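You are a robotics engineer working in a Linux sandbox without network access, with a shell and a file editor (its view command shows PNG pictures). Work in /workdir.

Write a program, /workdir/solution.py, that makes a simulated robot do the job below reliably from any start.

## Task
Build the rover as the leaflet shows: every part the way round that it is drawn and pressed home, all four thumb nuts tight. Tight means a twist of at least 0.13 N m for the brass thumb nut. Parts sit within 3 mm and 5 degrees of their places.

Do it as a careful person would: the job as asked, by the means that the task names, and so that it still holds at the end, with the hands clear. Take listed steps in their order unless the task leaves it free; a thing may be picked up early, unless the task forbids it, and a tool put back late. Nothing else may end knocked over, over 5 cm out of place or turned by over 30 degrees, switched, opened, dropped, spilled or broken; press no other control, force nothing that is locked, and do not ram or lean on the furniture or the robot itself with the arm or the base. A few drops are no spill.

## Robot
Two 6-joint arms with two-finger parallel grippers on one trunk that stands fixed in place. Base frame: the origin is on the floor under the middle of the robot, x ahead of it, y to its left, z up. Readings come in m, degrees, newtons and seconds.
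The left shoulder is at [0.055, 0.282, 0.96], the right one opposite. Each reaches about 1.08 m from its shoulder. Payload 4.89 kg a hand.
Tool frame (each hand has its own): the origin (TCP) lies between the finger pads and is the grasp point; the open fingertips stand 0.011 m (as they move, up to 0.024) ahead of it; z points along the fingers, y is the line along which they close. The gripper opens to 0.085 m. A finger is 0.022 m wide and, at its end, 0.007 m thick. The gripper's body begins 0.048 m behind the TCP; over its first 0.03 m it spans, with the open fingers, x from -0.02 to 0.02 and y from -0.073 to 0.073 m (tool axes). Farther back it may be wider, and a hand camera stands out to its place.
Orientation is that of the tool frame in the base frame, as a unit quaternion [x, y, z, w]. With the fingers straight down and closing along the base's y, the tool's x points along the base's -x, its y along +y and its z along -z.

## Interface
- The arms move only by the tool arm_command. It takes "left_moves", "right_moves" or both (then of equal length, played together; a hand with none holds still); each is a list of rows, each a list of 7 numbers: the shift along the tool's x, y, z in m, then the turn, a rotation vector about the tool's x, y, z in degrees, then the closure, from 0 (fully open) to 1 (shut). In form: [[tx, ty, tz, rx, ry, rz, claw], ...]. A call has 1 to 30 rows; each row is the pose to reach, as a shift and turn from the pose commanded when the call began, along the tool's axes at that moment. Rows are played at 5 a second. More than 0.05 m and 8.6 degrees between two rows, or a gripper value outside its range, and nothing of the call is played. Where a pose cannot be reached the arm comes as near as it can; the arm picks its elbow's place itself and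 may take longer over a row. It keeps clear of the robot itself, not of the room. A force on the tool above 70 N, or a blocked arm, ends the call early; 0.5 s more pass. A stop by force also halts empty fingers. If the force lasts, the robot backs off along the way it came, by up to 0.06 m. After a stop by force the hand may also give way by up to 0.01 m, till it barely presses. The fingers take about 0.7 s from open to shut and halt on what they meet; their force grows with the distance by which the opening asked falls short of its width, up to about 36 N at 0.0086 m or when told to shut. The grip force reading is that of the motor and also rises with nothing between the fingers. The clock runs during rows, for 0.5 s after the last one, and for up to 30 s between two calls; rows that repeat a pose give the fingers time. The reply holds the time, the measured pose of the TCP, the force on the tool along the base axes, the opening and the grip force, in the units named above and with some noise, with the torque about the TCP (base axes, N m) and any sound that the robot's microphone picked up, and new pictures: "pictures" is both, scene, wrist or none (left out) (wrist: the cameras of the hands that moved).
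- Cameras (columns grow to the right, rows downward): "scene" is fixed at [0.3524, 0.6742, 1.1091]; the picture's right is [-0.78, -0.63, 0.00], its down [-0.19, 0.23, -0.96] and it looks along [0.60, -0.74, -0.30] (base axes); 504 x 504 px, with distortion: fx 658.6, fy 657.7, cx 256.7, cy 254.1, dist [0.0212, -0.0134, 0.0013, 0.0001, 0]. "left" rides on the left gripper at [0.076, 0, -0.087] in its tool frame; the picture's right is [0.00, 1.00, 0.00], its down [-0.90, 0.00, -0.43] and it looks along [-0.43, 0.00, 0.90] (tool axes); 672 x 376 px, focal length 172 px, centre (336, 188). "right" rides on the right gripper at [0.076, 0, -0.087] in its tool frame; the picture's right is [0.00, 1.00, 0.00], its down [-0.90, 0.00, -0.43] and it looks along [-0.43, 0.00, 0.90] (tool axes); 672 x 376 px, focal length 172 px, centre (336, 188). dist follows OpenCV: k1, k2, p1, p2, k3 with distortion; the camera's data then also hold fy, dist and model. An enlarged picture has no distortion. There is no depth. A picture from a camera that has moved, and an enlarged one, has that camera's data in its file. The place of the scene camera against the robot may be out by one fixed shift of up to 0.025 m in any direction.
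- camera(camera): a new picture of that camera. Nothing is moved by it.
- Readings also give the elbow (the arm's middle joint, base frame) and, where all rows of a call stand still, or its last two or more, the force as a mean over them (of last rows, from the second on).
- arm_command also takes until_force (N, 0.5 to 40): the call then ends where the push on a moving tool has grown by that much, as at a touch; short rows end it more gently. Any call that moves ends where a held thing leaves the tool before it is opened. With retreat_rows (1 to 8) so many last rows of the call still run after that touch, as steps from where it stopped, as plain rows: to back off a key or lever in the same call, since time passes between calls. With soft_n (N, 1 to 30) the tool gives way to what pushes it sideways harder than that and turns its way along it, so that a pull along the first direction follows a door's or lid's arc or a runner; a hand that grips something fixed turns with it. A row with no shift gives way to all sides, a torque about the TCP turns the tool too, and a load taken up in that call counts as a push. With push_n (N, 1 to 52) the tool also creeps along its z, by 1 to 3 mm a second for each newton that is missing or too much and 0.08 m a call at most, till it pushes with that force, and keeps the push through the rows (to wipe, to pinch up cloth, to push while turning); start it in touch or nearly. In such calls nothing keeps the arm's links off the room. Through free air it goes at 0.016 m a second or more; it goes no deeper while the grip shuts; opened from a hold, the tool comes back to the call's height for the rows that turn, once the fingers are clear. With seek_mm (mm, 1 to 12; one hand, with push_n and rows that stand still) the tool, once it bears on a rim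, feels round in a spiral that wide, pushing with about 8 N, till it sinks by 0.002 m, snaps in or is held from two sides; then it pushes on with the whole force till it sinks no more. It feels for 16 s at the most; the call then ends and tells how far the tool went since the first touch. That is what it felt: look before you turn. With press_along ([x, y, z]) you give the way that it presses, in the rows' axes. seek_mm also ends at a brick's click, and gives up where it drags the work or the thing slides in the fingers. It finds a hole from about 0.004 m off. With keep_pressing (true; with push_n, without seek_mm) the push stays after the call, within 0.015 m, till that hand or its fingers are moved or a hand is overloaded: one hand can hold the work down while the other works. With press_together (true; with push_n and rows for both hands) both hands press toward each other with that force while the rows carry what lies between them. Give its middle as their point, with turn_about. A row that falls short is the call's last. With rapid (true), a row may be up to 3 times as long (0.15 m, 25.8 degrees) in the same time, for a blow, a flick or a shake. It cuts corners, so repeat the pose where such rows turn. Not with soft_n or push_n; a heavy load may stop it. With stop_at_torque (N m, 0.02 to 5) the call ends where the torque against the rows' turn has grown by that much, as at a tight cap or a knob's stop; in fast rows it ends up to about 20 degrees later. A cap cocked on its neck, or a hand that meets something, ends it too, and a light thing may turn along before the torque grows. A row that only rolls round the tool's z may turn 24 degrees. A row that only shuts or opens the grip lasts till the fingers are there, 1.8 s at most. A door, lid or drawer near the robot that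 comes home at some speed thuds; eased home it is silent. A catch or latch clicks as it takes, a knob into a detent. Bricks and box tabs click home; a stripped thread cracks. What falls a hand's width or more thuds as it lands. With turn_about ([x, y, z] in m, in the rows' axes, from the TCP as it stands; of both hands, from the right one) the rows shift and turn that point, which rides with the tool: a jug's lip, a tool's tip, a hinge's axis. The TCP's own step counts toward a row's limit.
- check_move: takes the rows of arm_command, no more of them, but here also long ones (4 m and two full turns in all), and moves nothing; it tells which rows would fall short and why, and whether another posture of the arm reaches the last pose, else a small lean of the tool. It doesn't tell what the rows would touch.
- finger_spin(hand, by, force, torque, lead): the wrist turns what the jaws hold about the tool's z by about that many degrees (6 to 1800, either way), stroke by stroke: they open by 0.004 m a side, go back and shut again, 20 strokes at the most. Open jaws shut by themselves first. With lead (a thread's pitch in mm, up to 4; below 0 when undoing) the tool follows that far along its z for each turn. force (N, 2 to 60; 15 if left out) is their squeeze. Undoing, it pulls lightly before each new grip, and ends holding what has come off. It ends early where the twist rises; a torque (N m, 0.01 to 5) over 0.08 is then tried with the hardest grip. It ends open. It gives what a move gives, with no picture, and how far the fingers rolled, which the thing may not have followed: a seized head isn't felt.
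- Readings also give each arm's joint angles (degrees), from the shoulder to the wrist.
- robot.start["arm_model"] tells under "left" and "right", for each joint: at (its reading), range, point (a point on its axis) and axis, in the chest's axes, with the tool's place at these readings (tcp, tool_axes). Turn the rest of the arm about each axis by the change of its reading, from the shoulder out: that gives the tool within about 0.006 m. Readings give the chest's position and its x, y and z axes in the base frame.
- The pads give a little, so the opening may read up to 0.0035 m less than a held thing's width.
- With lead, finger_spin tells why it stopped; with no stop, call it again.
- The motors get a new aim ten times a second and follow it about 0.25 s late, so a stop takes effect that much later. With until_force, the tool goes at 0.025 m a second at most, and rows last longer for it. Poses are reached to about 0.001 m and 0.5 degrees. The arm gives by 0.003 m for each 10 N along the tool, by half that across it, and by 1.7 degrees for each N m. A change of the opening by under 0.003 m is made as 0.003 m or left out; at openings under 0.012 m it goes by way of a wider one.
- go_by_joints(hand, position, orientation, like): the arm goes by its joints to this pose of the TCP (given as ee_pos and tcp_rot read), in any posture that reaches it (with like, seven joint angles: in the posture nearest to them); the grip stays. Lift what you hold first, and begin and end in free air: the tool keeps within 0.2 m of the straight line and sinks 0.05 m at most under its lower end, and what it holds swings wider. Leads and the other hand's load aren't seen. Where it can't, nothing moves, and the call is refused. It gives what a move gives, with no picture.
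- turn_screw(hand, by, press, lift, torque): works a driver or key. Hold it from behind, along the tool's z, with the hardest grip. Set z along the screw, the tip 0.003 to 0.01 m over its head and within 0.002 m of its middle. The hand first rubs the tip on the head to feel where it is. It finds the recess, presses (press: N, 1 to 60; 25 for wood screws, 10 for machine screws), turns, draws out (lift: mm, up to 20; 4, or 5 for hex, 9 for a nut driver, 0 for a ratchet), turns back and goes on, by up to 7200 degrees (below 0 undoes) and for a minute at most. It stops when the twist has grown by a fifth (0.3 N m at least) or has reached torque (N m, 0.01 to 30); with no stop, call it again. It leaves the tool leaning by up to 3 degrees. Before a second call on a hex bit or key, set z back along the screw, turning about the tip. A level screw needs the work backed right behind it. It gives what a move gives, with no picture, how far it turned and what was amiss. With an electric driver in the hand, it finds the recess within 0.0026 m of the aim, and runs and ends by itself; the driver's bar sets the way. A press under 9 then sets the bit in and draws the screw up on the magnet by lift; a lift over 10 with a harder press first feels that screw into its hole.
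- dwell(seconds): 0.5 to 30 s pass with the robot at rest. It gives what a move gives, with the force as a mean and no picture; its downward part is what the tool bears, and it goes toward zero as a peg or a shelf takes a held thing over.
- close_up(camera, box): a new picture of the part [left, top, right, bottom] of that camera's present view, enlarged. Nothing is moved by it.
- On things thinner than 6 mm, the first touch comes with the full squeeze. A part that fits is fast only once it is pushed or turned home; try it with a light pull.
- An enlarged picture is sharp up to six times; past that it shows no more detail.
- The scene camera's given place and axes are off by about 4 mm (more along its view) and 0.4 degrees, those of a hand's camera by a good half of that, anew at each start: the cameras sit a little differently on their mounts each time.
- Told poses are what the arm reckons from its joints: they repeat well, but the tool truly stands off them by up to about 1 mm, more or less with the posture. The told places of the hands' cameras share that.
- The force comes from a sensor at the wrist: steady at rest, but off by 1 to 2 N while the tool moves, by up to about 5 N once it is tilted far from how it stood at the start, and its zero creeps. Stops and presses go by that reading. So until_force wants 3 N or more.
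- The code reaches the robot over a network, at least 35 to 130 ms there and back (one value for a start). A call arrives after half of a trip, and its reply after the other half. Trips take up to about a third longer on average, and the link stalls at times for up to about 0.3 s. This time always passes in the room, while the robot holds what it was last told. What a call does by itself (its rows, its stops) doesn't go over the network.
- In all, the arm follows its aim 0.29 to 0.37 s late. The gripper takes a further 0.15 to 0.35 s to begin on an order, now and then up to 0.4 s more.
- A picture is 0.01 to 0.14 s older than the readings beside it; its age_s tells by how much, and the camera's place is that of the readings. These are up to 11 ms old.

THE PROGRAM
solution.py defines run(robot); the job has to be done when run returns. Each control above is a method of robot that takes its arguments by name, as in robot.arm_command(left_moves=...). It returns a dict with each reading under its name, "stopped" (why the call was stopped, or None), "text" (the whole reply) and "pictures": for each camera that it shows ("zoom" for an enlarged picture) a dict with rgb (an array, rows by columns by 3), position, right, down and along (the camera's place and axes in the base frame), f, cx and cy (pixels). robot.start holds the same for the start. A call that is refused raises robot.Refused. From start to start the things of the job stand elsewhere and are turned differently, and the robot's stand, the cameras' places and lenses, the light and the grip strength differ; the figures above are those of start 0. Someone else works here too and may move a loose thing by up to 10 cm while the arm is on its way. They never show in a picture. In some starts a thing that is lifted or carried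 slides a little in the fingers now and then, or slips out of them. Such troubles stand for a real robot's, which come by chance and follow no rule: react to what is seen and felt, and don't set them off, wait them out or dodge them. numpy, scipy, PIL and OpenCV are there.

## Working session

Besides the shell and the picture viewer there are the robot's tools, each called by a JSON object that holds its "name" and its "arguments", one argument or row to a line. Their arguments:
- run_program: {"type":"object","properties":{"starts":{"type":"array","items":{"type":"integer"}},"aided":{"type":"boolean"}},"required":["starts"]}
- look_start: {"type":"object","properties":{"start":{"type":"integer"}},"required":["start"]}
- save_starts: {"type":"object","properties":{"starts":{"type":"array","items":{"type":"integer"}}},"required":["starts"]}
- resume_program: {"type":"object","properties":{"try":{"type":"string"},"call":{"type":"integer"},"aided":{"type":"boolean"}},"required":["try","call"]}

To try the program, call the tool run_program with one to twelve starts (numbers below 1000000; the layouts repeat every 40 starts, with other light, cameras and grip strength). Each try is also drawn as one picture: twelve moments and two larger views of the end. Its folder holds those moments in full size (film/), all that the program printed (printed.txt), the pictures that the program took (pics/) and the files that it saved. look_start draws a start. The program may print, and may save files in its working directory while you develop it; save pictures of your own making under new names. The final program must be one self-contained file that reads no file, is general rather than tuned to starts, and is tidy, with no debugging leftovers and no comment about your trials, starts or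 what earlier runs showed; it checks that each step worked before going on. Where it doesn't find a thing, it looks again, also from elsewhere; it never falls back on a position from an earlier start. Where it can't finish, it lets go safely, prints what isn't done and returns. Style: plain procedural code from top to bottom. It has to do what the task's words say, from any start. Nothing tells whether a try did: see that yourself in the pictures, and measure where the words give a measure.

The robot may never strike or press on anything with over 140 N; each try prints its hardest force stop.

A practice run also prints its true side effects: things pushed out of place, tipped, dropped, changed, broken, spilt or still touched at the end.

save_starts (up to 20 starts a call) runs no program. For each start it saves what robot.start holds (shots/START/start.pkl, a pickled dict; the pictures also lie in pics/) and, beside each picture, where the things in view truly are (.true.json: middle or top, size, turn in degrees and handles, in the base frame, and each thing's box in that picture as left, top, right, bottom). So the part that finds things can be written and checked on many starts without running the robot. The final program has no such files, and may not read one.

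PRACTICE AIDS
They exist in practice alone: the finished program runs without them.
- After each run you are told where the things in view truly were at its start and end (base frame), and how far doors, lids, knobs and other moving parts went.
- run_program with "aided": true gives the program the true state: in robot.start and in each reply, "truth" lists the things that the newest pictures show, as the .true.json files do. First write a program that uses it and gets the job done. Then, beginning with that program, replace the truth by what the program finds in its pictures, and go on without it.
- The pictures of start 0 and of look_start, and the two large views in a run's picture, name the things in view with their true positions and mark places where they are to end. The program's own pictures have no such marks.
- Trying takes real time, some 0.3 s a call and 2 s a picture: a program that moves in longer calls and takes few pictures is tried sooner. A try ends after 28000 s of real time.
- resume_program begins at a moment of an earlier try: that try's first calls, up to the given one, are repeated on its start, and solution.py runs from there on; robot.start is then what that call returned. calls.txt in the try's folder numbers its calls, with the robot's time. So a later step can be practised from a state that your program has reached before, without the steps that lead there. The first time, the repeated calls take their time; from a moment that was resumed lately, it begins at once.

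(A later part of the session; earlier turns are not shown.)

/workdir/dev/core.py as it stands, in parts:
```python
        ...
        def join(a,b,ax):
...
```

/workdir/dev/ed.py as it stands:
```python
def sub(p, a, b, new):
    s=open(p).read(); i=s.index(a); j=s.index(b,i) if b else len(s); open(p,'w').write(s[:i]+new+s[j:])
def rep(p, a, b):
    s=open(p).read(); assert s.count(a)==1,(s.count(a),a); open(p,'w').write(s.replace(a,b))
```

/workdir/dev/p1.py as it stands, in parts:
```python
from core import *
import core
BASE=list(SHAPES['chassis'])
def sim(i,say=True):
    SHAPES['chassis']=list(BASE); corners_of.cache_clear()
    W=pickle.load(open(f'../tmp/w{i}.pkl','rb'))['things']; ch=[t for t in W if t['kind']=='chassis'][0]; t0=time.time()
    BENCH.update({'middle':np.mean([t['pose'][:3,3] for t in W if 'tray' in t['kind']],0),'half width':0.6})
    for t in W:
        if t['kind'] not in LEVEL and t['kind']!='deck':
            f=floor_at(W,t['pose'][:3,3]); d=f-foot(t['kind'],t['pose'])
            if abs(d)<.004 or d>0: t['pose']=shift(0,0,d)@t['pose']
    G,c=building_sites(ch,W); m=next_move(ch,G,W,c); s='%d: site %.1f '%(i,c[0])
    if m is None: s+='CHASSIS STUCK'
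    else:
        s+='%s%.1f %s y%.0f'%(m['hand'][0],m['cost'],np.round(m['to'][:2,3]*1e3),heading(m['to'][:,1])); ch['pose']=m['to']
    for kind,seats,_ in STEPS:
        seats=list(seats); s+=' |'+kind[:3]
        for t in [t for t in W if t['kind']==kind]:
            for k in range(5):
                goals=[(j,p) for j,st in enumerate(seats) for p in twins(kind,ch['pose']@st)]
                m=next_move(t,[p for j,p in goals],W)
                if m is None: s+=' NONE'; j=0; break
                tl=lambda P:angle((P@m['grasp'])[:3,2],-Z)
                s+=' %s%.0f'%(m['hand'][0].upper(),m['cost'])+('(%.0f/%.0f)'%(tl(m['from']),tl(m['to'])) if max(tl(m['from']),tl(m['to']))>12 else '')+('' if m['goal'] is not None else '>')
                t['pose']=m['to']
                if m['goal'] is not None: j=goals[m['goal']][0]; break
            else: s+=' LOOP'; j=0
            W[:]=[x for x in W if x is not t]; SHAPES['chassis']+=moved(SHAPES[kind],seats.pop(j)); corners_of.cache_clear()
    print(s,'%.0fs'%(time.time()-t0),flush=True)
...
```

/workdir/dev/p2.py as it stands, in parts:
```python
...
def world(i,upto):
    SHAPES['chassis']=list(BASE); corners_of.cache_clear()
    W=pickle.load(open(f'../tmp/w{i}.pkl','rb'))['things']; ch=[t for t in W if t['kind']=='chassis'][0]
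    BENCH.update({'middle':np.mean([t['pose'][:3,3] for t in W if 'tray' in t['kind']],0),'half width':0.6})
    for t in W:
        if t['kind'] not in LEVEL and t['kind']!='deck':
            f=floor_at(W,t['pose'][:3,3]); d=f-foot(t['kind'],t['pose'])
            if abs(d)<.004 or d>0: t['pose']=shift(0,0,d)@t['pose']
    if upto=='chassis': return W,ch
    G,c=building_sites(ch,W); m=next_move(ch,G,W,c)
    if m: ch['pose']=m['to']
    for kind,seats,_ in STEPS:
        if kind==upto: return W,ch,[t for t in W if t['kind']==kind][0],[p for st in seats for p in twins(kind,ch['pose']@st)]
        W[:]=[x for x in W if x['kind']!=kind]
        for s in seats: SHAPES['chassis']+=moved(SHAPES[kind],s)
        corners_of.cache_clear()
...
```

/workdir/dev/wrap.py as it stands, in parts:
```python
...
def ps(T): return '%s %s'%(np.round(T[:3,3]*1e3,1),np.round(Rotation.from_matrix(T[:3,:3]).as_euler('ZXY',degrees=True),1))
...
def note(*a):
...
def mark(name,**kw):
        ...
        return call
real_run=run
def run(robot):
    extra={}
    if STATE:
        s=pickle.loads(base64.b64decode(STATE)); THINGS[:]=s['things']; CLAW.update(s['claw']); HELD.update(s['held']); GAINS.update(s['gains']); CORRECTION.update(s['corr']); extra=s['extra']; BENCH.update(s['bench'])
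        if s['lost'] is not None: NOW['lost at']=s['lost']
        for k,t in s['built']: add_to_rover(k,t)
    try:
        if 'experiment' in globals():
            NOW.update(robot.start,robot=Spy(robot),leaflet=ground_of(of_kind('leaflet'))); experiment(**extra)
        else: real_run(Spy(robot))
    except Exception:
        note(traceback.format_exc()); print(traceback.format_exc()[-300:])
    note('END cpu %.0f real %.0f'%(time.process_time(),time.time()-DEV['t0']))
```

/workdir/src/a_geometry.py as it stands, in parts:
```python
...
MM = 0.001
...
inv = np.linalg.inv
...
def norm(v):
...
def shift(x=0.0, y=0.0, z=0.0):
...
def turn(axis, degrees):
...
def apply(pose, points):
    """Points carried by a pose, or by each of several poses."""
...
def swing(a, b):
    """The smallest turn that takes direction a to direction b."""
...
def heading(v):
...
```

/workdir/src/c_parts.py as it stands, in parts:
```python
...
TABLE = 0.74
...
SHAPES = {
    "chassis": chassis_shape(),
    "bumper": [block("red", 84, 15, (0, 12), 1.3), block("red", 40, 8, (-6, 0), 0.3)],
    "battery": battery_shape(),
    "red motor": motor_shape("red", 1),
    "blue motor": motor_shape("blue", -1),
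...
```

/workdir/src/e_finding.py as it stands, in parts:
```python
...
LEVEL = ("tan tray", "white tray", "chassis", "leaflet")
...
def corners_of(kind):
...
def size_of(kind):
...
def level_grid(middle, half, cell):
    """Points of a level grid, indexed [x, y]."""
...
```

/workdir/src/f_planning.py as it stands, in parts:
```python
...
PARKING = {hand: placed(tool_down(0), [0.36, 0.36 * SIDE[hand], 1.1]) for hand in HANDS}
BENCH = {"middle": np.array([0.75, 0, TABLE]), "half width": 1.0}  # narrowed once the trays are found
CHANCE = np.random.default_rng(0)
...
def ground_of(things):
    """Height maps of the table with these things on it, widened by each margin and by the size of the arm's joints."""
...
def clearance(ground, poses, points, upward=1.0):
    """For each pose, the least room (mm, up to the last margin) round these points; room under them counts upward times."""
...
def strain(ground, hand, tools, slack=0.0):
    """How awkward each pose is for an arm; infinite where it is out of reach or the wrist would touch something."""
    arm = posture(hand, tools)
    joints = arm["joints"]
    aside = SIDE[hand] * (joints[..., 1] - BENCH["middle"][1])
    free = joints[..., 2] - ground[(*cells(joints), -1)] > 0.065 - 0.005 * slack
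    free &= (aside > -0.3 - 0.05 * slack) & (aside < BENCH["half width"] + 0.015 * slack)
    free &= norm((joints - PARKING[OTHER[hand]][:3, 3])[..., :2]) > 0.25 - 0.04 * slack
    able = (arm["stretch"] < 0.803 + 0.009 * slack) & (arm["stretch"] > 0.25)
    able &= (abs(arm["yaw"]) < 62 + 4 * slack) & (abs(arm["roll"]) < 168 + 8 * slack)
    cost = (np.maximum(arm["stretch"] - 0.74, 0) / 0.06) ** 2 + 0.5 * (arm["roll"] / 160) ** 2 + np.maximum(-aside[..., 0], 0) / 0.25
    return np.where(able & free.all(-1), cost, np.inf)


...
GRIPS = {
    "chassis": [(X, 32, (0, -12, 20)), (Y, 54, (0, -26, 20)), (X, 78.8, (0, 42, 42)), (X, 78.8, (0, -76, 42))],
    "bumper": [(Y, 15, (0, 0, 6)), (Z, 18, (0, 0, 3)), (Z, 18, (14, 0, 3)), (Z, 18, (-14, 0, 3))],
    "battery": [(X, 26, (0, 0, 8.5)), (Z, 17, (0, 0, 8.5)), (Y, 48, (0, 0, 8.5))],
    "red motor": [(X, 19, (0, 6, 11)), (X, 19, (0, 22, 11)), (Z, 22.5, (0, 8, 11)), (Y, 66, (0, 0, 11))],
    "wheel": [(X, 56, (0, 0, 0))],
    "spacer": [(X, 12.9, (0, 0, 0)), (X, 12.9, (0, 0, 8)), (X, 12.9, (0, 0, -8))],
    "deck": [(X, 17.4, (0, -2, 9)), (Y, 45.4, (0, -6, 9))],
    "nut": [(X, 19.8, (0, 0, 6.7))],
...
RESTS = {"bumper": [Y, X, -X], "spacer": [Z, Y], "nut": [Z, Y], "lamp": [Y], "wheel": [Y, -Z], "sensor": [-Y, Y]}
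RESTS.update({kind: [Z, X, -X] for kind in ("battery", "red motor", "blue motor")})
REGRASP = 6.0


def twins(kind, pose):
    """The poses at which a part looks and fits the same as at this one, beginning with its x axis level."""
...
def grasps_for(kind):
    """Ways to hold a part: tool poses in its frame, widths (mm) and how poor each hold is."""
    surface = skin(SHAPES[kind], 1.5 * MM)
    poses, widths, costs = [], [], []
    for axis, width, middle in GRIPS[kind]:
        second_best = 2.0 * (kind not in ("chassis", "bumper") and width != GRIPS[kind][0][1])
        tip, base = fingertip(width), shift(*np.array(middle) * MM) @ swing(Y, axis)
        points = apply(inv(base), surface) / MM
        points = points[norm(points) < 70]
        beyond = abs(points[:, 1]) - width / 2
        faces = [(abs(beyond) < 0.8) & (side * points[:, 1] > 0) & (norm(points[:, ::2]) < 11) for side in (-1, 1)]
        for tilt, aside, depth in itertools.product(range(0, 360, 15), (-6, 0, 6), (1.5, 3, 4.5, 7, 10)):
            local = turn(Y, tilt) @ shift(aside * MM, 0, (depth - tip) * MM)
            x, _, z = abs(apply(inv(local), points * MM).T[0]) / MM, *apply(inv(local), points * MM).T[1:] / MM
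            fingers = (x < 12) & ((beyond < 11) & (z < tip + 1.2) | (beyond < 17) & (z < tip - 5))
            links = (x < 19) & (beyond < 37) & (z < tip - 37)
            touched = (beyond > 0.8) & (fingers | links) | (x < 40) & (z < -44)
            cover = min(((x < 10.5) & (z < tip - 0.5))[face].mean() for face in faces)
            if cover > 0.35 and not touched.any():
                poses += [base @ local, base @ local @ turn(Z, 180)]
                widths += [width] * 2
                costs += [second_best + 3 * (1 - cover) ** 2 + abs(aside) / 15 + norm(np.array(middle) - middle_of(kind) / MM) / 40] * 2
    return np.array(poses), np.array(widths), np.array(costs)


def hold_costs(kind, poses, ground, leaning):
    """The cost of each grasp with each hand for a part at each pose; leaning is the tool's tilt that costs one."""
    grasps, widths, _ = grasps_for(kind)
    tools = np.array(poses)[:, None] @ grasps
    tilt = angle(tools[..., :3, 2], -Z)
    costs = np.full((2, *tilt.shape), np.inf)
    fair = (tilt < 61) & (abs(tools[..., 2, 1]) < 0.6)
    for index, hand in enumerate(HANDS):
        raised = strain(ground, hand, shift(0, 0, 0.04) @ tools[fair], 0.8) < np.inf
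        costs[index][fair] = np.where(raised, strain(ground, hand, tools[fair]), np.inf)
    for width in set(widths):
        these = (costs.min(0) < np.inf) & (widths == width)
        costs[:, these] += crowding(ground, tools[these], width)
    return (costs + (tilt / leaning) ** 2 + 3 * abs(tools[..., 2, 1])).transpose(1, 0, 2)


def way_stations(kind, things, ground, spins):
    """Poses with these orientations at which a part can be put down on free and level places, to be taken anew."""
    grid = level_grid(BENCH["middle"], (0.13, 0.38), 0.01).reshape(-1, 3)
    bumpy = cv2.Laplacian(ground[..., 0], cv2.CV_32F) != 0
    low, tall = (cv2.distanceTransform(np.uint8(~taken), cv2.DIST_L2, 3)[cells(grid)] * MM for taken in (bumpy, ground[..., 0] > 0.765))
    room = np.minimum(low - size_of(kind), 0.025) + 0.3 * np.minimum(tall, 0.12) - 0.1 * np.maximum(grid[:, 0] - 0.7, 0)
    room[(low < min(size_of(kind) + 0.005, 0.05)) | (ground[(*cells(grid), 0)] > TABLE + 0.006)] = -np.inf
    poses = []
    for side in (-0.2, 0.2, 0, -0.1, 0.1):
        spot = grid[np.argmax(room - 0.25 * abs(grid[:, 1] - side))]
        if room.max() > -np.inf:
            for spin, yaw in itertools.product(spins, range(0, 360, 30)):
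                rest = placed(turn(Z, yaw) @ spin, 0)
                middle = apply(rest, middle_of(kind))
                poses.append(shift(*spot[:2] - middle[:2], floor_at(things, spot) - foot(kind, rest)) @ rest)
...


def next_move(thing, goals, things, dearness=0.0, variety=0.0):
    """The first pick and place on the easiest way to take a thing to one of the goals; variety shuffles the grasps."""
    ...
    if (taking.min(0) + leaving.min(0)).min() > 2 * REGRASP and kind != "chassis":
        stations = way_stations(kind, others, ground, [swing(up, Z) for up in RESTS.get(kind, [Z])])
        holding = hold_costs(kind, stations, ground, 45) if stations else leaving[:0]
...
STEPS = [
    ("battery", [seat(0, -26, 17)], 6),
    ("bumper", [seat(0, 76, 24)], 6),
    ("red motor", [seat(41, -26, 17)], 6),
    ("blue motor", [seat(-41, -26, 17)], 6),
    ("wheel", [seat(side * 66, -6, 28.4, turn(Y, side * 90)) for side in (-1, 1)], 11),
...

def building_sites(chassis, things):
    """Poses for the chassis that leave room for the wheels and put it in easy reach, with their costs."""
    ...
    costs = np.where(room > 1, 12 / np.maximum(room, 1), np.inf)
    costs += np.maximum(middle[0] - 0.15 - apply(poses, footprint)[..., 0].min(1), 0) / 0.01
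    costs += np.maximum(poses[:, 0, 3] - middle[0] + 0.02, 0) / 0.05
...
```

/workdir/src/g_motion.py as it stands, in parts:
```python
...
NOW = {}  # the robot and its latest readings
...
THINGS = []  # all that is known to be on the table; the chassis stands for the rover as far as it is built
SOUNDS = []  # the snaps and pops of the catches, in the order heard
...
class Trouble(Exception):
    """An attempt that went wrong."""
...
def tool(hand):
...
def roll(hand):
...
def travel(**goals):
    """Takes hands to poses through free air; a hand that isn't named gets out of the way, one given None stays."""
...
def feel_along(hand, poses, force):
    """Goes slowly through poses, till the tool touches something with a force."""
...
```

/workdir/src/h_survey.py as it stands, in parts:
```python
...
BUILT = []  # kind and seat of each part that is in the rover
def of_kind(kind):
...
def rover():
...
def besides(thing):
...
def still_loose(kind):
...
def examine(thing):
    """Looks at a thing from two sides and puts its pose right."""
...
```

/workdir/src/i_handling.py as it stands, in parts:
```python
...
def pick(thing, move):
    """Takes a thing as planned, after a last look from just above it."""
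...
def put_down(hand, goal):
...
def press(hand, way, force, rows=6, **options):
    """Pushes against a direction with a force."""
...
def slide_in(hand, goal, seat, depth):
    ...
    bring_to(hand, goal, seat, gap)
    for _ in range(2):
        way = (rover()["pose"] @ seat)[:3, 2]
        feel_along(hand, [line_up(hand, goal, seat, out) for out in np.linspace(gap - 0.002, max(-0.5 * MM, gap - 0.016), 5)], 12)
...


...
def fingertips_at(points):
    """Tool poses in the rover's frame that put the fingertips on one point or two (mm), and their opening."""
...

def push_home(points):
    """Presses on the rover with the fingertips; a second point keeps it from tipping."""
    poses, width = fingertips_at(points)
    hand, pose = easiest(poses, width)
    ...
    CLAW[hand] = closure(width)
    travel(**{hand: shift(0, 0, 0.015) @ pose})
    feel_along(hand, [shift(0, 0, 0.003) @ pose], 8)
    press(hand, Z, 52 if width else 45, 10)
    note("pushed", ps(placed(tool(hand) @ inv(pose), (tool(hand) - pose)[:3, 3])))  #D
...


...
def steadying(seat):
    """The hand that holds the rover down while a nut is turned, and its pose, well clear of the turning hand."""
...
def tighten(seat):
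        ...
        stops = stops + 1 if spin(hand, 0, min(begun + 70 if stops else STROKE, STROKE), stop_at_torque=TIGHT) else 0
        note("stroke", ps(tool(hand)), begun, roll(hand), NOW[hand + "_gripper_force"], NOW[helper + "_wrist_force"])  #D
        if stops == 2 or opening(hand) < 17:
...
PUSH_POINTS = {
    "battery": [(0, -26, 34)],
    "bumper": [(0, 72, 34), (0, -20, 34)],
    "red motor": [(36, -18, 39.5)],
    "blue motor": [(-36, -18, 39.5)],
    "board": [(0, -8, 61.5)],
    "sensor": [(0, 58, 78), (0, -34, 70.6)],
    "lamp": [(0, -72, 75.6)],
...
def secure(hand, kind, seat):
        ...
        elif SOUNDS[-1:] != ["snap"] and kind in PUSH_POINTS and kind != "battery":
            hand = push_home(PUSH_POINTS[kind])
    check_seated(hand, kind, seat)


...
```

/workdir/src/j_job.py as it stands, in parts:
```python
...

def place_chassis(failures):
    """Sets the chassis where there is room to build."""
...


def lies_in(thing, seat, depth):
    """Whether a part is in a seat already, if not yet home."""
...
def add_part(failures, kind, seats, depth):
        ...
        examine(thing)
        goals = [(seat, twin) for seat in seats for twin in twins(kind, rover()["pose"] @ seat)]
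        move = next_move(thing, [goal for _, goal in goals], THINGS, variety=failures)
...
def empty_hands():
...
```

View /workdir/tmp/a.png

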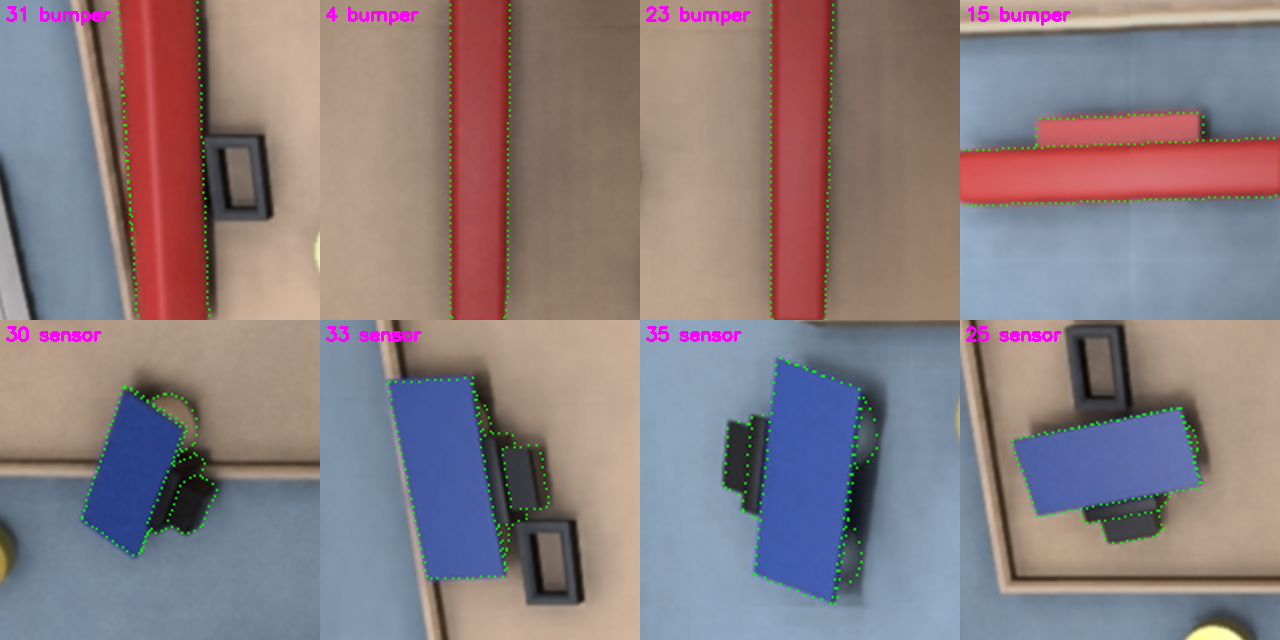

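```bash
cd /workdir && for r in 022_start34 022_start4 023_start34 027_start34 028_start34; do echo $r; grep -h "MARK\|END" runs/$r/log.txt | awk '{printf "%s %s %s cpu%s real%s; ", $1,$2,$5,$7,$9}'; echo; done; tail -75 runs/028_start34/log.txt | cut -c1-220
```

```text
022_start34
59 c44 stock cpu30 real160; 86 c59 chassis cpu34 real199; 101 c69 held cpu34 real220; 116 c82 battery cpu35 real247; 169 c106 held cpu49 real309; 173 c109 trouble cpu49 real315; 210 c150 held cpu55 real368; 229 c166 bumper cpu57 real404; 244 c176 held cpu57 real428; 258 c189 red cpucpu realreal; 273 c199 held cpu60 real493; 288 c212 blue cpucpu realreal; 304 c222 held cpu62 real547; 317 c233 wheel cpucpu realreal; 335 c243 wheel cpu65 real604; 353 c253 held cpu68 real630; 366 c264 wheel cpucpu realreal; 384 c274 wheel cpu70 real685; 426 c284 held cpu98 real760; 429 c286 trouble cpu98 real765; 497 c327 held cpu136 real902; 500 c329 trouble cpu137 real908; 559 c370 held cpu169 real1025; 562 c372 trouble cpu169 real1032; 565 c373 trouble cpu169 real1036; 626 c414 held cpu204 real1155; 629 c416 trouble cpu204 real1160; 686 c457 held cpu233 real1245; 689 c459 trouble cpu234 real1251; 734 c502 trouble cpu259 real1334; 746 c503 259 cpu1341 real; 
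022_start4
63 c44 stock cpu33 real167; 90 c59 chassis cpu37 real207; 107 c69 held cpu38 real229; 122 c82 battery cpu39 real257; 140 c92 held cpu40 real276; 159 c108 bumper cpu41 real301; 175 c118 held cpu42 real316; 190 c131 red cpucpu realreal; 205 c141 held cpu44 real353; 220 c154 blue cpucpu realreal; 238 c164 held cpu47 real407; 250 c175 wheel cpucpu realreal; 268 c185 wheel cpu48 real462; 282 c195 held cpu49 real485; 295 c206 wheel cpucpu realreal; 312 c215 trouble cpu51 real539; 362 c258 held cpu69 real633; 366 c261 trouble cpu69 real645; 406 c302 held cpu75 real725; 410 c305 trouble cpu76 real739; 464 c348 trouble cpu100 real850; 508 c387 trouble cpu116 real947; 554 c426 trouble cpu135 real1039; 601 c465 trouble cpu157 real1133; 609 c466 157 cpu1138 real; 
023_start34
426 c284 held cpu28 real439; 440 c295 spacer cpu30 real461; 475 c305 held cpu52 real513; 491 c316 spacer cpu56 real537; 521 c326 held cpu72 real576; 536 c337 spacer cpu74 real598; 559 c347 held cpu85 real627; 574 c358 spacer cpu86 real648; 588 c368 held cpu88 real665; 602 c378 deck cpu91 real687; 621 c388 held cpu95 real711; 627 c393 nut cpucpu realreal; 629 c394 97 cpu726 real; 
027_start34
722 c429 nut cpu7 real309; 741 c438 held cpu10 real332; 744 c439 trouble cpu10 real336; 774 c475 held cpu21 real386; 865 c511 nut cpu25 real728; 885 c520 held cpu28 real748; 962 c561 trouble cpu33 real1023; 995 c597 held cpu43 real1073; 998 c600 trouble cpu45 real1082; 1039 c640 held cpu55 real1145; 1042 c643 trouble cpu56 real1153; 1084 c683 held cpu67 real1256; 1091 c688 trouble cpu69 real1289; 1132 c728 held cpu78 real1438; 1136 c731 trouble cpu80 real1463; 1181 c771 held cpu95 real1654; 1185 c774 trouble cpu98 real1676; 1231 c814 held cpu111 real1865; 1239 c819 trouble cpu113 real1913; 1252 c824 113 cpu1965 real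; 
028_start34
890 c520 held cpu10 real1849; 894 c523 trouble cpu13 real1858; 951 c567 held cpu31 real1923; 1050 c603 nut cpu39 real2164; 1068 c612 held cpu43 real2184; 1166 c648 nut cpu50 real2546; 1184 c657 held cpu51 real2569; 1201 c668 board cpu58 real2608; 1220 c677 held cpu59 real2626; 1250 c696 sensor cpu65 real2684; 1267 c705 held cpu67 real2702; 1294 c722 lamp cpu74 real2769; 1298 c723 74 cpu2771 real; 
1156 c640   >  {'rapid': True, 'left_moves': 15, 'stop_at_torque': 0.19} F[1.3, -1.4, -0.3] T[0.22, 0.04, -0.15] o19.2 stopped in row 4
1156 c640 stroke [577.4  85.  816.9] [  91.    -0.2 -179.9] -164.99330851021298 -111.34235110687483 34.4 [-1.7, -2.2, 14.3]
1159 c642   >  {'rapid': True, 'left_moves': 4, 'stop_at_torque': 0.19} F[0.9, -2.3, -0.6] T[0.21, -0.03, -0.11] o19.2 stopped in row 4
1159 c642 stroke [576.8  84.8 817.2] [  80.6   -0.3 -179.9] -112.1666538913971 -100.96977764608583 33.5 [-1.8, -2.3, 14.5]
1166 c647 rover [610.1  40.  740.3] [-4.7 -0.1  0. ] 0.57
1166 c648 seated [ 0.1  0.1 -0.4] [0.  0.5 0.3] 0.59 []
1166 c648 === MARK nut cpu 50 real 2546
1172 c652 examine board [ 590.9 -357.8  751.1] [108.8   0.6 -30.6] -> [ 591.  -358.4  750.9] [108.9   0.2 -32.3] [0.44]
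1172 c652 plan right 5.9 0 tilts [17, 15] [ 4.1 -0.5 17.2] [  -0.    0. -165.]
1177 c654 pick board right width 59.0 73.0 last look [-0.4 -0.  -0. ] [-0.  0.  0.] 0.43
1180 c655   >  {'right_moves': 8, 'until_force': 6} F[-1.4, -1.8, 0.1] T[0.26, -0.21, -0.04] o73.2 
1182 c656 gripped [0.2 0.2 0.7] [-0.2 -0.4  0.2] 58.8
1184 c657 === MARK held cpu 51 real 2569
1187 c659 hold board [ 0.1  0.4 -0.2] [ 0.  -0.   0.1] 0.37 slid [ 0.2  0.4 -0.4] [ 0.  -0.   0.2] 0.37
1187 c660 rover [610.4  40.6 739.7] [-3.9 -0.  -0.1] 0.39
1192 c661 lined up [-0.52 -0.27 15.2 ]
1194 c662   >  {'right_moves': 5, 'until_force': 12} F[-2.3, -1.6, 5.7] T[0.16, -0.22, -0.04] o58.8 
1194 c662 went in [-0.25  0.26  1.43] [-2.3, -1.6, 5.7]
1196 c663   >  {'right_moves': 8, 'push_n': 35} F[-7.0, -4.2, 31.0] T[0.3, 0.03, -0.07] o58.8 heard: snap
1196 c663 pressed at [  5.2 -14.3  73.9] [  -0.3    0.4 -165.2]
1198 c664   >  {'right_moves': 4, 'push_n': 2} F[0.0, 0.0, 3.2] T[0.41, -0.2, -0.1] o58.8 
1198 c664 pressed [ 0.44  0.38 -2.46] [0.0, 0.0, 3.2]
1201 c667 rover [610.5  39.9 739.5] [-4.3 -0.1 -0.2] 0.41
1201 c668 seated [-0.4  0.6  0.6] [ 0.2 -0.2  0.3] 0.43 ['snap']
1201 c668 === MARK board cpu 58 real 2608
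1208 c672 examine sensor [505.5 -58.9 748.4] [-117.5  -88.3   26.8] -> [505.1 -58.8 748.4] [-144.3  -90.     0. ] [0.54]
1208 c672 plan right 6.2 0 tilts [60, 30] [  0.  -18.2  28.3] [ 90.   0. 150.]
1214 c674 pick sensor right width 44.8 58.8 last look [-0.   0.3 -0.2] [-0.  0.  0.] 0.62
1216 c675   >  {'right_moves': 8, 'until_force': 6} F[-2.1, -2.0, -1.4] T[0.4, -0.12, -0.3] o58.4 
1218 c676 gripped [-0.1 -0.3 -0.2] [-0.4 -0.1 -0.2] 44.8
1220 c677 === MARK held cpu 59 real 2626
1223 c679 hold sensor [-0.   0.4  0.3] [-0.   0.1 -1.9] 0.55 slid [-0.8  0.4  1.6] [-0.1  0.1 -0.8] 0.57
1223 c680 rover [610.6  39.9 739.4] [-4.4 -0.1 -0.1] 0.54
1227 c682 hold sensor [0.1 0.4 0.4] [ 0.   0.1 -1.1] 0.48 slid [-0.8  0.3  1.6] [-0.1  0.  -0.9] 0.50
1227 c683 rover [610.3  39.8 739.3] [-4.2 -0.3 -0.1] 0.51
1227 c683 lined up [ 0.31  0.31 11.96]
1230 c684   >  {'right_moves': 5, 'until_force': 12} F[-2.3, -3.0, 4.2] T[0.43, -0.21, -0.05] o44.8 
1230 c684 went in [ 0.25 -0.15  1.79] [-2.3, -3.0, 4.2]
1230 c684 pressed [ 0.25 -0.15  1.79] [-2.3, -3.0, 4.2]
1234 c686 easiest right 0.92948973 1.11730694407519
1238 c688   >  {'right_moves': 3, 'until_force': 8} F[-2.3, -2.3, 3.5] T[0.37, -0.15, 0.06] o85.2 
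1241 c689   >  {'right_moves': 10, 'push_n': 52} F[-10.0, -7.7, 51.0] T[0.03, 0.09, -0.08] o87.2 
1241 c689 pushed [0.3 0.8 0.5] [-0.1  0.2 -0.6]
1242 c690 easiest right 0.92948973 1.0555815231313683
1245 c692   >  {'right_moves': 3, 'until_force': 8} F[-0.9, -1.7, 2.0] T[0.27, -0.2, -0.02] o85.2 
1248 c693   >  {'right_moves': 10, 'push_n': 52} F[-11.2, -6.9, 52.2] T[-0.18, 0.12, 0.09] o86.8 
1248 c693 pushed [0.9 1.2 0.8] [ 0.1 -0.  -0.4]
1250 c695 rover [610.8  39.3 739.7] [-4.5 -0.3 -0.1] 0.45
1250 c696 seated [-0.4  0.6  1.2] [ 0.  -0.1 -0.2] 0.45 []
1250 c696 === MARK sensor cpu 65 real 2684
1256 c700 examine lamp [ 720.1 -366.2  741. ] [131.4  87.6 154. ] -> [ 717.9 -366.3  748.9] [107.3  84.2 177.2] [0.21 0.54]
1256 c700 plan right 8.0 0 tilts [51, 45] [  0.  -20.   17.5] [ -90.    0. -135.]
1261 c702 pick lamp right width 17.8 31.8 last look [0.6 0.1 0.1] [-0.  0.  0.] 0.46
1264 c703   >  {'right_moves': 8, 'until_force': 6} F[-0.7, -2.1, 1.8] T[0.05, 0.13, 0.26] o32.0 
1265 c704 gripped [-0.1  0.1 -0.5] [-0.  -0.1  0. ] 17.6
1267 c705 === MARK held cpu 67 real 2702
1270 c707 hold lamp [-0.5  0.3 -0.2] [-0.1 -0.1  0.7] 0.36 slid [-0.1  0.3 -0.7] [-0.1 -0.1  0.8] 0.37
1270 c708 rover [611.3  39.7 740.6] [-4.5 -0.1 -0. ] 0.47
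1274 c710 hold lamp [-0.5  0.3 -0.2] [-0.1 -0.1  0.6] 0.28 slid [-0.2  0.3 -1.7] [ 0.   0.  -0.8] 0.30
1274 c711 rover [611.   39.7 740.5] [-4.4 -0.   0. ] 0.45
1274 c711 lined up [-0.01  0.32 10.8 ]
1279 c712   >  {'right_moves': 5, 'until_force': 12} F[-1.0, -3.3, 0.7] T[0.32, -0.17, -0.05] o17.6 
1279 c712 went in [ 0.26 -0.43 -0.78] [-1.0, -3.3, 0.7]
1281 c713   >  {'right_moves': 8, 'push_n': 35} F[-9.1, -2.2, 36.2] T[0.68, 0.04, -0.01] o17.6 
1281 c713 pressed at [  0.  -91.7  71.3] [ -89.9    0.3 -134.5]
1283 c714   >  {'right_moves': 4, 'push_n': 2} F[-1.1, -2.6, 3.3] T[0.37, -0.11, 0.0] o17.6 
1283 c714 pressed [ 0.72 -0.07 -0.74] [-1.1, -2.6, 3.3]
1286 c716 easiest right 0.9166667 1.1454035467446768
1290 c718   >  {'right_moves': 3, 'until_force': 8} F[-1.3, -1.8, 1.6] T[0.22, -0.18, 0.03] o0.0 
1292 c719   >  {'right_moves': 10, 'push_n': 45} F[-9.3, -5.1, 44.0] T[0.09, 0.05, 0.0] o0.0 heard: snap
1292 c719 pushed [1.5 0.4 0.4] [-0.3 -0.1 -0.1]
1294 c721 rover [611.1  39.1 739.4] [-4.9 -0.1 -0.1] 0.35
1294 c722 seated [ 0.1 -0.2 -0.4] [-0.  -0.3 -0. ] 0.14 ['snap']
1294 c722 === MARK lamp cpu 74 real 2769
1298 c723 END cpu 74 real 2771
```

```bash
cd /workdir/dev && cat t9.py && python - <<'E'
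from ed import *
p='../src/f_planning.py'
rep(p,'''BENCH = {"middle": np.array([0.75, 0, TABLE]), "half width": 1.0}  # narrowed once the trays are found''',
'''BENCH = {"middle": np.array([0.75, 0, TABLE]), "half width": 1.0, "site": np.eye(4)}  # set once the trays are found''')
rep(p,'(arm["stretch"] < 0.803 + 0.009 * slack)','(arm["stretch"] < 0.809 + 0.005 * slack)')
rep(p,'''    cost = (np.maximum(arm["stretch"] - 0.74, 0) / 0.06) ** 2 + 0.5 * (arm["roll"] / 160) ** 2 + np.maximum(-aside[..., 0], 0) / 0.25
''','''    cost = (np.maximum(arm["stretch"] - 0.74, 0) / 0.06) ** 2 + np.maximum(arm["stretch"] - 0.798, 0) / 0.003
    cost += 0.5 * (arm["roll"] / 160) ** 2 + np.maximum(-aside[..., 0], 0) / 0.25
''')
rep(p,'''"bumper": [(Y, 15, (0, 0, 6)), (Z, 18, (0, 0, 3)), (Z, 18, (14, 0, 3)), (Z, 18, (-14, 0, 3))],''',
'''"bumper": [(Y, 15, (x, 0, 6)) for x in (0, -26, 26)] + [(Z, 18, (x, 0, 3)) for x in (0, -14, 14)],''')
rep(p,'''"deck": [(X, 17.4, (0, -2, 9)), (Y, 45.4, (0, -6, 9))],''','''"deck": [(axis, width, (0, -4 if width < 20 else -6, z)) for axis, width in ((X, 17.4), (Y, 45.4)) for z in (9, 13)],''')
rep(p,'''        for tilt, aside, depth in itertools.product(range(0, 360, 15), (-6, 0, 6), (1.5, 3, 4.5, 7, 10)):''',
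'''        asides = (0,) if kind == "spacer" else (-6, 0, 6)
        for tilt, aside, depth in itertools.product(range(0, 360, 15), asides, (1.5, 3, 4.5, 7, 10)):''')
rep(p,'(abs(tools[..., 2, 1]) < 0.6)','(abs(tools[..., 2, 1]) < 0.75)')
rep(p,'''def way_stations(kind, things, ground, spins):''','''def off_site(points):
    """How far points, given in the chassis' frame, are from the ground that the rover and the fitting of its wheels take up."""
    body, wheels = abs(points[..., :2]) - [0.054, 0.088], abs(points[..., :2] + [0, 0.006]) - [0.09, 0.028]
    return np.minimum(norm(np.maximum(body, 0)), norm(np.maximum(wheels, 0)))


def way_stations(kind, things, ground, spins):''')
rep(p,'''    poses = []
    for side in (-0.2, 0.2, 0, -0.1, 0.1):''','''    room[off_site(apply(inv(BENCH["site"]), grid)) < size_of(kind) + ELBOW_ROOM] = -np.inf
    poses = []
    for side in (-0.2, 0.2, 0, -0.1, 0.1):''')
rep(p,'REGRASP = 6.0\n','REGRASP = 6.0  # the cost of putting a part down to take it anew\nELBOW_ROOM = 0.022  # what is kept free round the rover (m)\n')
sub(p,'def building_sites(chassis, things):','    costs += np.maximum(middle[0] - 0.15','''def in_the_way(thing, sites):
    """For each site, whether a thing would have to be moved before the rover is built there."""
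    near = off_site(apply(inv(sites) @ thing["pose"], corners_of(thing["kind"]))).min(-1) < ELBOW_ROOM
    return near & (thing["kind"] not in (*LEVEL, "deck", "wheel"))


def building_sites(chassis, things, bother):
    """Poses for the chassis that are in easy reach, with their costs; bother is the cost of each part in the way."""
    ground = ground_of([thing for thing in things if thing["kind"] in (*LEVEL, "deck", "wheel") and thing is not chassis])
    middle = BENCH["middle"]
    poses = [shift(*spot) @ turn(Z, yaw) for spot in level_grid(middle, (0.12, 0.08), 0.01).reshape(-1, 3) for yaw in range(-180, 1, 15)]
    poses = np.array([chassis["pose"]] + poses)
    footprint = level_grid([0, 0, 0.008], (0.054, 0.088), 0.006).reshape(-1, 3)
    footprint = np.vstack([footprint, level_grid([0, -0.006, 0.004], (0.096, 0.03), 0.006).reshape(-1, 3)])
    room = clearance(ground, poses, footprint, 20.0)
    costs = np.where(room > 1, 12 / np.maximum(room, 1), np.inf) + bother * sum(in_the_way(thing, poses) for thing in things)
''')
rep(p,'''def next_move(thing''','''def resting_places(kind, things, ground):
    return way_stations(kind, things, ground, [swing(up, Z) for up in RESTS.get(kind, [Z])])


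def next_move(thing''')
rep(p,'stations = way_stations(kind, others, ground, [swing(up, Z) for up in RESTS.get(kind, [Z])])','stations = resting_places(kind, others, ground)')

p='../src/j_job.py'
sub(p,'def place_chassis(failures):','def lies_in','''def clear_away(thing, variety):
    """Takes a part off the building site."""
    examine(thing)
    places = resting_places(thing["kind"], besides(thing), ground_of(besides(thing)))
    move = next_move(thing, places, THINGS, variety=variety) if places else None
    if not move:
        raise Trouble(f"the {thing['kind']} cannot be moved out of the way")
    note("clear away", thing["kind"], ps(move["to"]))  #D
    pick(thing, move)
    put_down(move["hand"], move["to"])


def place_chassis(failures):
    """Makes room to build and sets the chassis there."""
    chassis = rover()
    examine(chassis)
    sites, costs = building_sites(chassis, THINGS, 1.2 + failures**2)
    move = next_move(chassis, sites, THINGS, costs, failures)
    if not move:
        raise Trouble("there is no room to build")
    note("site", costs[:3], ps(move["to"]), move["cost"], move["width"])  #D
    BENCH["site"] = move["to"]
    for thing in [thing for thing in THINGS if in_the_way(thing, move["to"])]:
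        clear_away(thing, failures)
    if abs(move["to"] - chassis["pose"]).max() > 1e-6:
        pick(chassis, move)
        put_down(move["hand"], move["to"])


''')
rep(p,'''        goals = [(seat, twin) for seat in seats for twin in twins(kind, rover()["pose"] @ seat)]''','''        goals = [(seat, twin) for seat in seats[-2:] for twin in twins(kind, rover()["pose"] @ seat)]''')
sub(p,'def run(robot):',None,'''def run(robot):
    NOW.update(robot.start, robot=robot, leaflet=ground_of([]))
    NOW["leaflet"] = ground_of(of_kind("leaflet"))  #D
    try:
        persist(get_bearings)
        persist(place_chassis)
        for kind, seats, depth in STEPS:
            while still_loose(kind):
                persist(add_part, kind, seats, depth)
        print("The rover is built.")
    except Trouble as trouble:
        print(f"Stopped, as {trouble}. Not built in:", ", ".join(kind for kind, _, _ in STEPS if still_loose(kind)))
    try:
        empty_hands()
        travel()
    except Trouble as trouble:
        print("The hands are not clear:", trouble)
''')
s=open('wrap.py').read()
s=s.replace("real_run=run\n","""real_run=run
real_persist=persist
def persist(step,*a):
    if step is get_bearings and THINGS or step is place_chassis and (BUILT or rover().get('placed')): return
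    real_persist(step,*a)
    if step is place_chassis: rover()['placed']=True
    mark(a[0].split()[0] if a else step.__name__)
""")
open('wrap.py','w').write(s)

p='../src/i_handling.py'
rep(p,'''def push_home(points):
    """Presses on the rover with the fingertips; a second point keeps it from tipping."""
    poses, width = fingertips_at(points)''','''def push_home(points, lead):
    """Presses on the rover with the fingertips; a second point, met so much later (mm), keeps it from tipping."""
    poses, width = fingertips_at([points[0] - lead * Z, points[1]] if points[1:] else points)''')
rep(p,'''    travel(**{hand: shift(0, 0, 0.015) @ pose})
    feel_along(hand, [shift(0, 0, 0.003) @ pose], 8)
    press(hand, Z, 52 if width else 45, 10)''','''    travel(**{hand: shift(0, 0, 0.012 + lead * MM) @ pose})
    feel_along(hand, [shift(0, 0, 0.003) @ pose], 8)
    press(hand, Z, 52 if width else 41 + lead, 10)''')
rep(p,'"bumper": [(0, 72, 34), (0, -20, 34)]','"bumper": [(0, 72, 36), (0, -20, 34)]')
rep(p,'"sensor": [(0, 58, 78), (0, -34, 70.6)]','"sensor": [(0, 58, 80), (0, -34, 70.6)]')
rep(p,'''    for _ in range(2):
        if SOUNDS[-1:] != ["snap"] and kind == "wheel":''','''    for lead in (4, 7, 10):
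        if SOUNDS[-1:] != ["snap"] and kind == "wheel":''')
rep(p,'push_home(PUSH_POINTS[kind])','push_home(PUSH_POINTS[kind], lead)')
rep(p,'note("stroke", ps(tool(hand)), begun, roll(hand),','note("stroke", ps(tool(hand)), round(begun), round(roll(hand)),')

s=open('p1.py').read()
s=s.replace("G,c=building_sites(ch,W); m=next_move(ch,G,W,c); s=","BENCH['site']=np.eye(4); G,c=building_sites(ch,W,1.2); m=next_move(ch,G,W,c); s=")
s=s.replace("heading(m['to'][:,1])); ch['pose']=m['to']","heading(m['to'][:,1]))+' w%d'%m['width']+clear(W,m); ch['pose']=m['to']")
s=s.replace("def sim(","""def clear(W,m):
    BENCH['site']=m['to']; s=''
    for t in [t for t in W if in_the_way(t,m['to'])]:
        o=[x for x in W if x is not t]; pl=resting_places(t['kind'],o,ground_of(o)); mm=next_move(t,pl,W) if pl else None
        s+=' [%s %s]'%(t['kind'],'%.0f'%mm['cost'] if mm else 'NONE')
        if mm: t['pose']=mm['to']
    return s
def sim(""")
s=s.replace("goals=[(j,p) for j,st in enumerate(seats) for p","goals=[(j,p) for j,st in list(enumerate(seats))[-2:] for p")
s=s.replace("            W[:]=[x for x in W if x is not t]; SHAPES","""            if kind=='nut':
                THINGS[:]=[x for x in W if x is not t]
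                try: steadying(seats[j])
                except Trouble: s+=' UNSTEADY'
            W[:]=[x for x in W if x is not t]; SHAPES""").replace("import core\n","import core\ncore.note=lambda *a:None\n")
open('p1.py','w').write(s)
s=open('p2.py').read()
s=s.replace("G,c=building_sites(ch,W); m=next_move(ch,G,W,c)\n    if m: ch['pose']=m['to']","BENCH['site']=np.eye(4); G,c=building_sites(ch,W,1.2); m=next_move(ch,G,W,c)\n    if m: clear(W,m); ch['pose']=m['to']")
open('p2.py','w').write(s)
E
(python p1.py $(seq 0 2 39) > ../tmp/p1a.txt 2>&1 &  python p1.py $(seq 1 2 39) > ../tmp/p1b.txt 2>&1; wait) ; cat ../tmp/p1a.txt ../tmp/p1b.txt | sort -n
```

```text
from core import *
s=pickle.load(open('/workdir/runs/023_start34/state_393.pkl','rb')); THINGS[:]=s['things']; BENCH.update(s['bench'])
for k,t in s['built']: add_to_rover(k,t)
for yaw in (0,-45,-90,-135,-180):
  rover()['pose']=placed(turn(Z,yaw),rover()['pose'][:3,3])
  for st in STEPS[7][1]:
    t0=time.time(); h,p=steadying(st); print('   ',yaw,h,ps(p),apply(rover()['pose'],st[:3,3])*1e3,round(time.time()-t0,1))
p=shift(.6,0,.8)@tool_down(20)
for h in HANDS: print(posture(h,placed(wound_back(h,p)@p,p[:3,3]))['roll'])
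Still running in the background as job /tmp/bash_jobs.1000/5a8f39cef2e8 (pid 6460).
```

```bash
cd /workdir; cat tmp/p1a.txt tmp/p1b.txt | sort -n
```

```text
0: site 5.2 l8.9 [835.  -1.] y90 w78 [blue motor 2] |bat L5 |bum R29(31/30)> R19(45/45)> L6(60/30) |red L5(16/15) |blu R3 |whe L3 R4(14/15) |spa L2 L3(14/15) L3(15/15) L5(15/15) |dec L9 |nut R3(14/15) R4(16/15) R2 R4(11/15) |boa R3 |sen R7(58/30) |lam R10(50/45) 49s
{'chassis': 704, 'bumper': 4056, 'battery': 2134, 'red motor': 2880, 'wheel': 720, 'spacer': 720, 'deck': 116, 'nut': 720, 'board': 1258, 'lamp': 1436, 'sensor': 1470, 'blue motor': 2880} 5.852400302886963 [544, 1167]
{'chassis': 704, 'bumper': 4056, 'battery': 2134, 'red motor': 2880, 'wheel': 720, 'spacer': 720, 'deck': 116, 'nut': 720, 'board': 1258, 'lamp': 1436, 'sensor': 1470, 'blue motor': 2880} 6.896960973739624 [544, 1167]
1: site 3.4 l6.5 [734.  41.] y90 w78 [blue motor 3] |bat L5 |bum L28> L18(45/45)> L6(60/30) |red L4 |blu L4 |whe L3 R3 |spa L2 L3 L3 |dec L3 |nut R4(13/15) R3 R2 R3 |boa R3 |sen R15(13/15)> L7(60/30) |lam R15> R6(60/30) 80s
2: site 3.5 l6.4 [784.  85.] y0 w78 |bat L4 |bum R5(13/15) |red L4 |blu R5 |whe L3 R3 |spa L3 L3(15/15) L3 L3 |dec L2 |nut R3(15/15) R3 R3 R15(24/60)> L3 |boa R2 |sen R7(43/45) |lam R8(34/60) 55s
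3: site 3.1 r6.4 [783.  32.] y-90 w78 |bat L6 |bum R3 |red L4 |blu R4(16/15) |whe L3 R4(15/15) |spa L3 L3 L3 L3(16/15) |dec L3 |nut R2 R3 R3 R4(12/15) |boa R3 |sen L20(44/45)> L6(45/45) |lam R19(15/0)> L6(60/30) 58s
4: site 2.8 r6.1 [798. -59.] y-90 w78 |bat L6 |bum R3(13/0) |red L4 |blu R4 |whe L3 R3 |spa L3 L3 L3 L3(14/15) |dec L4 |nut R2 R4(14/15) L3 R4(12/15) |boa R2 |sen L7(47/45) |lam R9(35/60) 47s
5: site 2.5 r6.1 [779. -15.] y0 w78 |bat L6 |bum R3 |red L4 |blu R4 |whe L3 R3 |spa L2 L3 L3(15/15) L3(15/15) |dec L3 |nut R3 R2 R4(16/15) R4(14/15) |boa R3 |sen R16> R6(45/45) |lam R8(49/45) 32s
6: site 3.0 r6.1 [793. -51.] y-90 w78 |bat L4 |bum R3 |red L4 |blu R4 |whe L3 R3 |spa L3 L2 L4(15/15) L4(15/15) |dec L3 |nut R2 R3 R3 R5(13/15) |boa R3(14/15) |sen R7(59/30) |lam R8(50/45) 25s
7: site 4.2 l8.1 [826.  71.] y0 w78 |bat L4 |bum R7(30/30) |red L4 |blu R16(14/15)> R4(15/15) |whe L3 R3 |spa L2 L5(29/30) L3 L5(29/30) |dec L4(14/15) |nut R13> L3 R3 R3(11/15) L3 |boa R3(16/15) |sen L23(44/45)> L6(60/30) |lam R13(52/45) 56s
8: site 3.4 r6.5 [685. -60.] y-90 w78 [blue motor NONE] |bat L4 |bum R17(31/60)> R6(60/30) |red L4 |blu NONE |whe L3 R3 |spa L3 L3 L2 L3 |dec L3 |nut R3 R3 R4 R3 |boa R6(28/15) |sen R15> L6(60/30) |lam R8(50/45) 70s
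9: site 2.8 l6.1 [745.  50.] y75 w78 |bat L5 |bum NONE |red L4 |blu L4(16/15) |whe L3 R3 |spa L2 L2 L3 L3 |dec L3 |nut R3 R2 R2 R4(11/15) |boa R3 |sen R15> R6(45/45) |lam R16> R6(60/30) 65s
10: site 3.4 r6.6 [744.  -2.] y-75 w78 [bumper NONE] |bat L4 |bum R18(46/45)> R6(60/30) |red L4 |blu R4 |whe L3 R3 |spa L2 L2 L2 L3 |dec L3 |nut R2 R3 R3 R4 |boa R2 |sen R9(61/30) |lam R17(9/30)> R6(60/30) 64s
11: site 3.4 l6.7 [747.  31.] y90 w78 [sensor 2] |bat L4 |bum R3 |red L4 |blu R4 |whe L3 R3 |spa L3 L2 L3 L3 |dec L4(10/15) |nut R2 R3 R3(12/0) R3 |boa R3 |sen L15> R6(45/45) |lam R8(49/45) 62s
12: site 3.3 l6.5 [800.  45.] y90 w78 |bat L4 |bum L19(45/45)> L6(60/30) |red L4 |blu R3 |whe L3 R4(15/15) |spa L3 L3 L3(14/15) L3(15/15) |dec L3 |nut R3 R19(16/45)> R2 R3 R4(15/15) |boa R5(11/15) |sen R6(57/30) |lam R7(48/45) 62s
13: site 3.5 l6.7 [776.  99.] y0 w78 |bat L4 |bum R5(13/15) |red L4 |blu L4 |whe L3 R4(15/15) |spa L3(15/15) L3 L3 L3 |dec L4 |nut R3 R2 R6(18/15) L3 |boa R3 |sen R14> R6(45/45) |lam R15> R6(60/30) 61s
14: site 5.6 l9.9 [815.  63.] y0 w78 [nut 2] |bat L4 |bum R18(42/45)> L6(60/30) |red L4 |blu R5(16/15) |whe L3 R3 |spa L3 L3 L3 L3(15/15) |dec L6(14/15) |nut R3(11/15) R2 R4(15/15) R4(15/15) |boa R3 |sen R7(44/45) |lam R18(30/0)> R6(60/30) 66s
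15: site 6.3 r10.5 [825.   1.] y0 w78 [blue motor 3] [sensor 2] |bat L5 |bum R21(44/45)> R7(60/30) |red L5 |blu L4(15/15) |whe L3 R3 |spa L3(15/15) L3 L3 L3(15/15) |dec L4(14/15) |nut R4(16/15) R2 R2 R4(17/15) |boa R2 |sen L7(45/45) |lam R19(40/45)> L6(60/30) 62s
16: site 2.2 l5.4 [740. -42.] y60 w78 |bat L6 |bum R3 |red L4 |blu R4 |whe L3 R3 |spa L2 L3 L3 |dec L3 |nut R3 R5(8/15) R2 R4 |boa R3 |sen R6(57/30) |lam R7(50/45) 46s
17: site 2.0 l5.0 [752.   3.] y-5 w78 |bat L4 |bum R17(30/60)> L6(60/30) |red L4 |blu R4 |whe L3 R3 |spa L2 L3 L2 L3 |dec L2 |nut R2 R4(14/15) R3 R3 |boa R3 |sen R8(46/45) |lam R17(11/15)> R6(60/30) 65s
18: site 1.8 l4.8 [743.  92.] y36 w78 |bat L4 |bum R18(42/45)> L6(60/30) |red L4 |blu R4 |whe L3 R3 |spa L3 L3 L3 L7(45/45) |dec L2 |nut R4(14/15) R2 R2 R6(18/15) |boa R2 |sen R6(57/30) |lam R8(48/45) 59s
```

```bash
cd /workdir/dev; kill -- -$(cat /tmp/bash_jobs.1000/5a8f39cef2e8/pid); python - <<'E'
from ed import *
p='../src/f_planning.py'
rep(p,'second_best = 2.0 * (kind not in ("chassis", "bumper") and width != GRIPS[kind][0][1])','second_best = 2.0 * (kind != "bumper" and width != GRIPS[kind][0][1])')
rep(p,'level_grid(BENCH["middle"], (0.13, 0.38), 0.01)','level_grid(BENCH["middle"], (0.13, 0.46), 0.01)')
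rep(p,'for side in (-0.2, 0.2, 0, -0.1, 0.1):','for side in (-0.2, 0.2, 0, -0.4, 0.4):')
rep(p,'0.25 * abs(grid[:, 1] - side))]','0.25 * abs(grid[:, 1] - BENCH["middle"][1] - side))]')
E
cat > pf3.py <<'E'
from p1 import *
import cProfile,pstats
for k in GRIPS: grasps_for(k)
cProfile.run('sim(8)','/tmp/pf'); pstats.Stats('/tmp/pf').sort_stats('tottime').print_stats(8)
E
python pf3.py | cut -c1-200 | grep -v '^$' & python p1.py 9 10; wait
```

```text
{'chassis': 704, 'bumper': 4056, 'battery': 2134, 'red motor': 2880, 'wheel': 720, 'spacer': 720, 'deck': 116, 'nut': 720, 'board': 1258, 'lamp': 1436, 'sensor': 1470, 'blue motor': 2880} 3.8985939025878906 [544, 1167]
9: site 2.8 l6.7 [745.  50.] y75 w32 |bat L5 |bum R18(30/60)> R7(60/30) |red L4 |blu L4(16/15) |whe L3 R3 |spa L2 L2 L3 L3 |dec L3 |nut R3 R2 R2 R4(11/15) |boa R3 |sen R15> R6(60/30) |lam R16> R6(60/30) 82s
8: site 3.4 r7.2 [685. -60.] y-90 w32 [blue motor 2] |bat L4 |bum R17(31/60)> R6(60/30) |red L4 |blu L3 |whe L3 R3 |spa L3 L3 L2 L3 |dec L3 |nut R3 R3 R4 R3 |boa R6(28/15) |sen R15> L6(60/30) |lam R8(
Fri Dec 25 03:05:44 2026    /tmp/pf
         1127661 function calls (1127659 primitive calls) in 90.080 seconds
   Ordered by: internal time
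   List reduced from 273 to 8 due to restriction <8>
   ncalls  tottime  percall  cumtime  percall filename:lineno(function)
      183   24.715    0.135   77.526    0.424 /workdir/src/f_planning.py:33(clearance)
     5472   15.014    0.003   24.035    0.004 /workdir/src/f_planning.py:12(cells)
    11766   12.901    0.001   12.943    0.001 /workdir/src/a_geometry.py:49(apply)
     1745    8.734    0.005    8.734    0.005 {method 'at' of 'numpy.ufunc' objects}
    41642    7.032    0.000    7.032    0.000 {method 'reduce' of 'numpy.ufunc' objects}
    17653    2.601    0.000    2.601    0.000 {method 'astype' of 'numpy.ndarray' objects}
      196    2.582    0.013    2.582    0.013 {dilate}
10: site 3.4 r7.4 [744.  -2.] y-75 w32 [bumper 2] |bat L4 |bum R17(45/45)> R6(60/30) |red L4 |blu R4 |whe L3 R3 |spa L2 L2 L2 L3 |dec L3 |nut R2 R3 R3 R4 |boa R2 |sen R9(61/30) |lam R17(9/30)> R6(60/30) 81s
```

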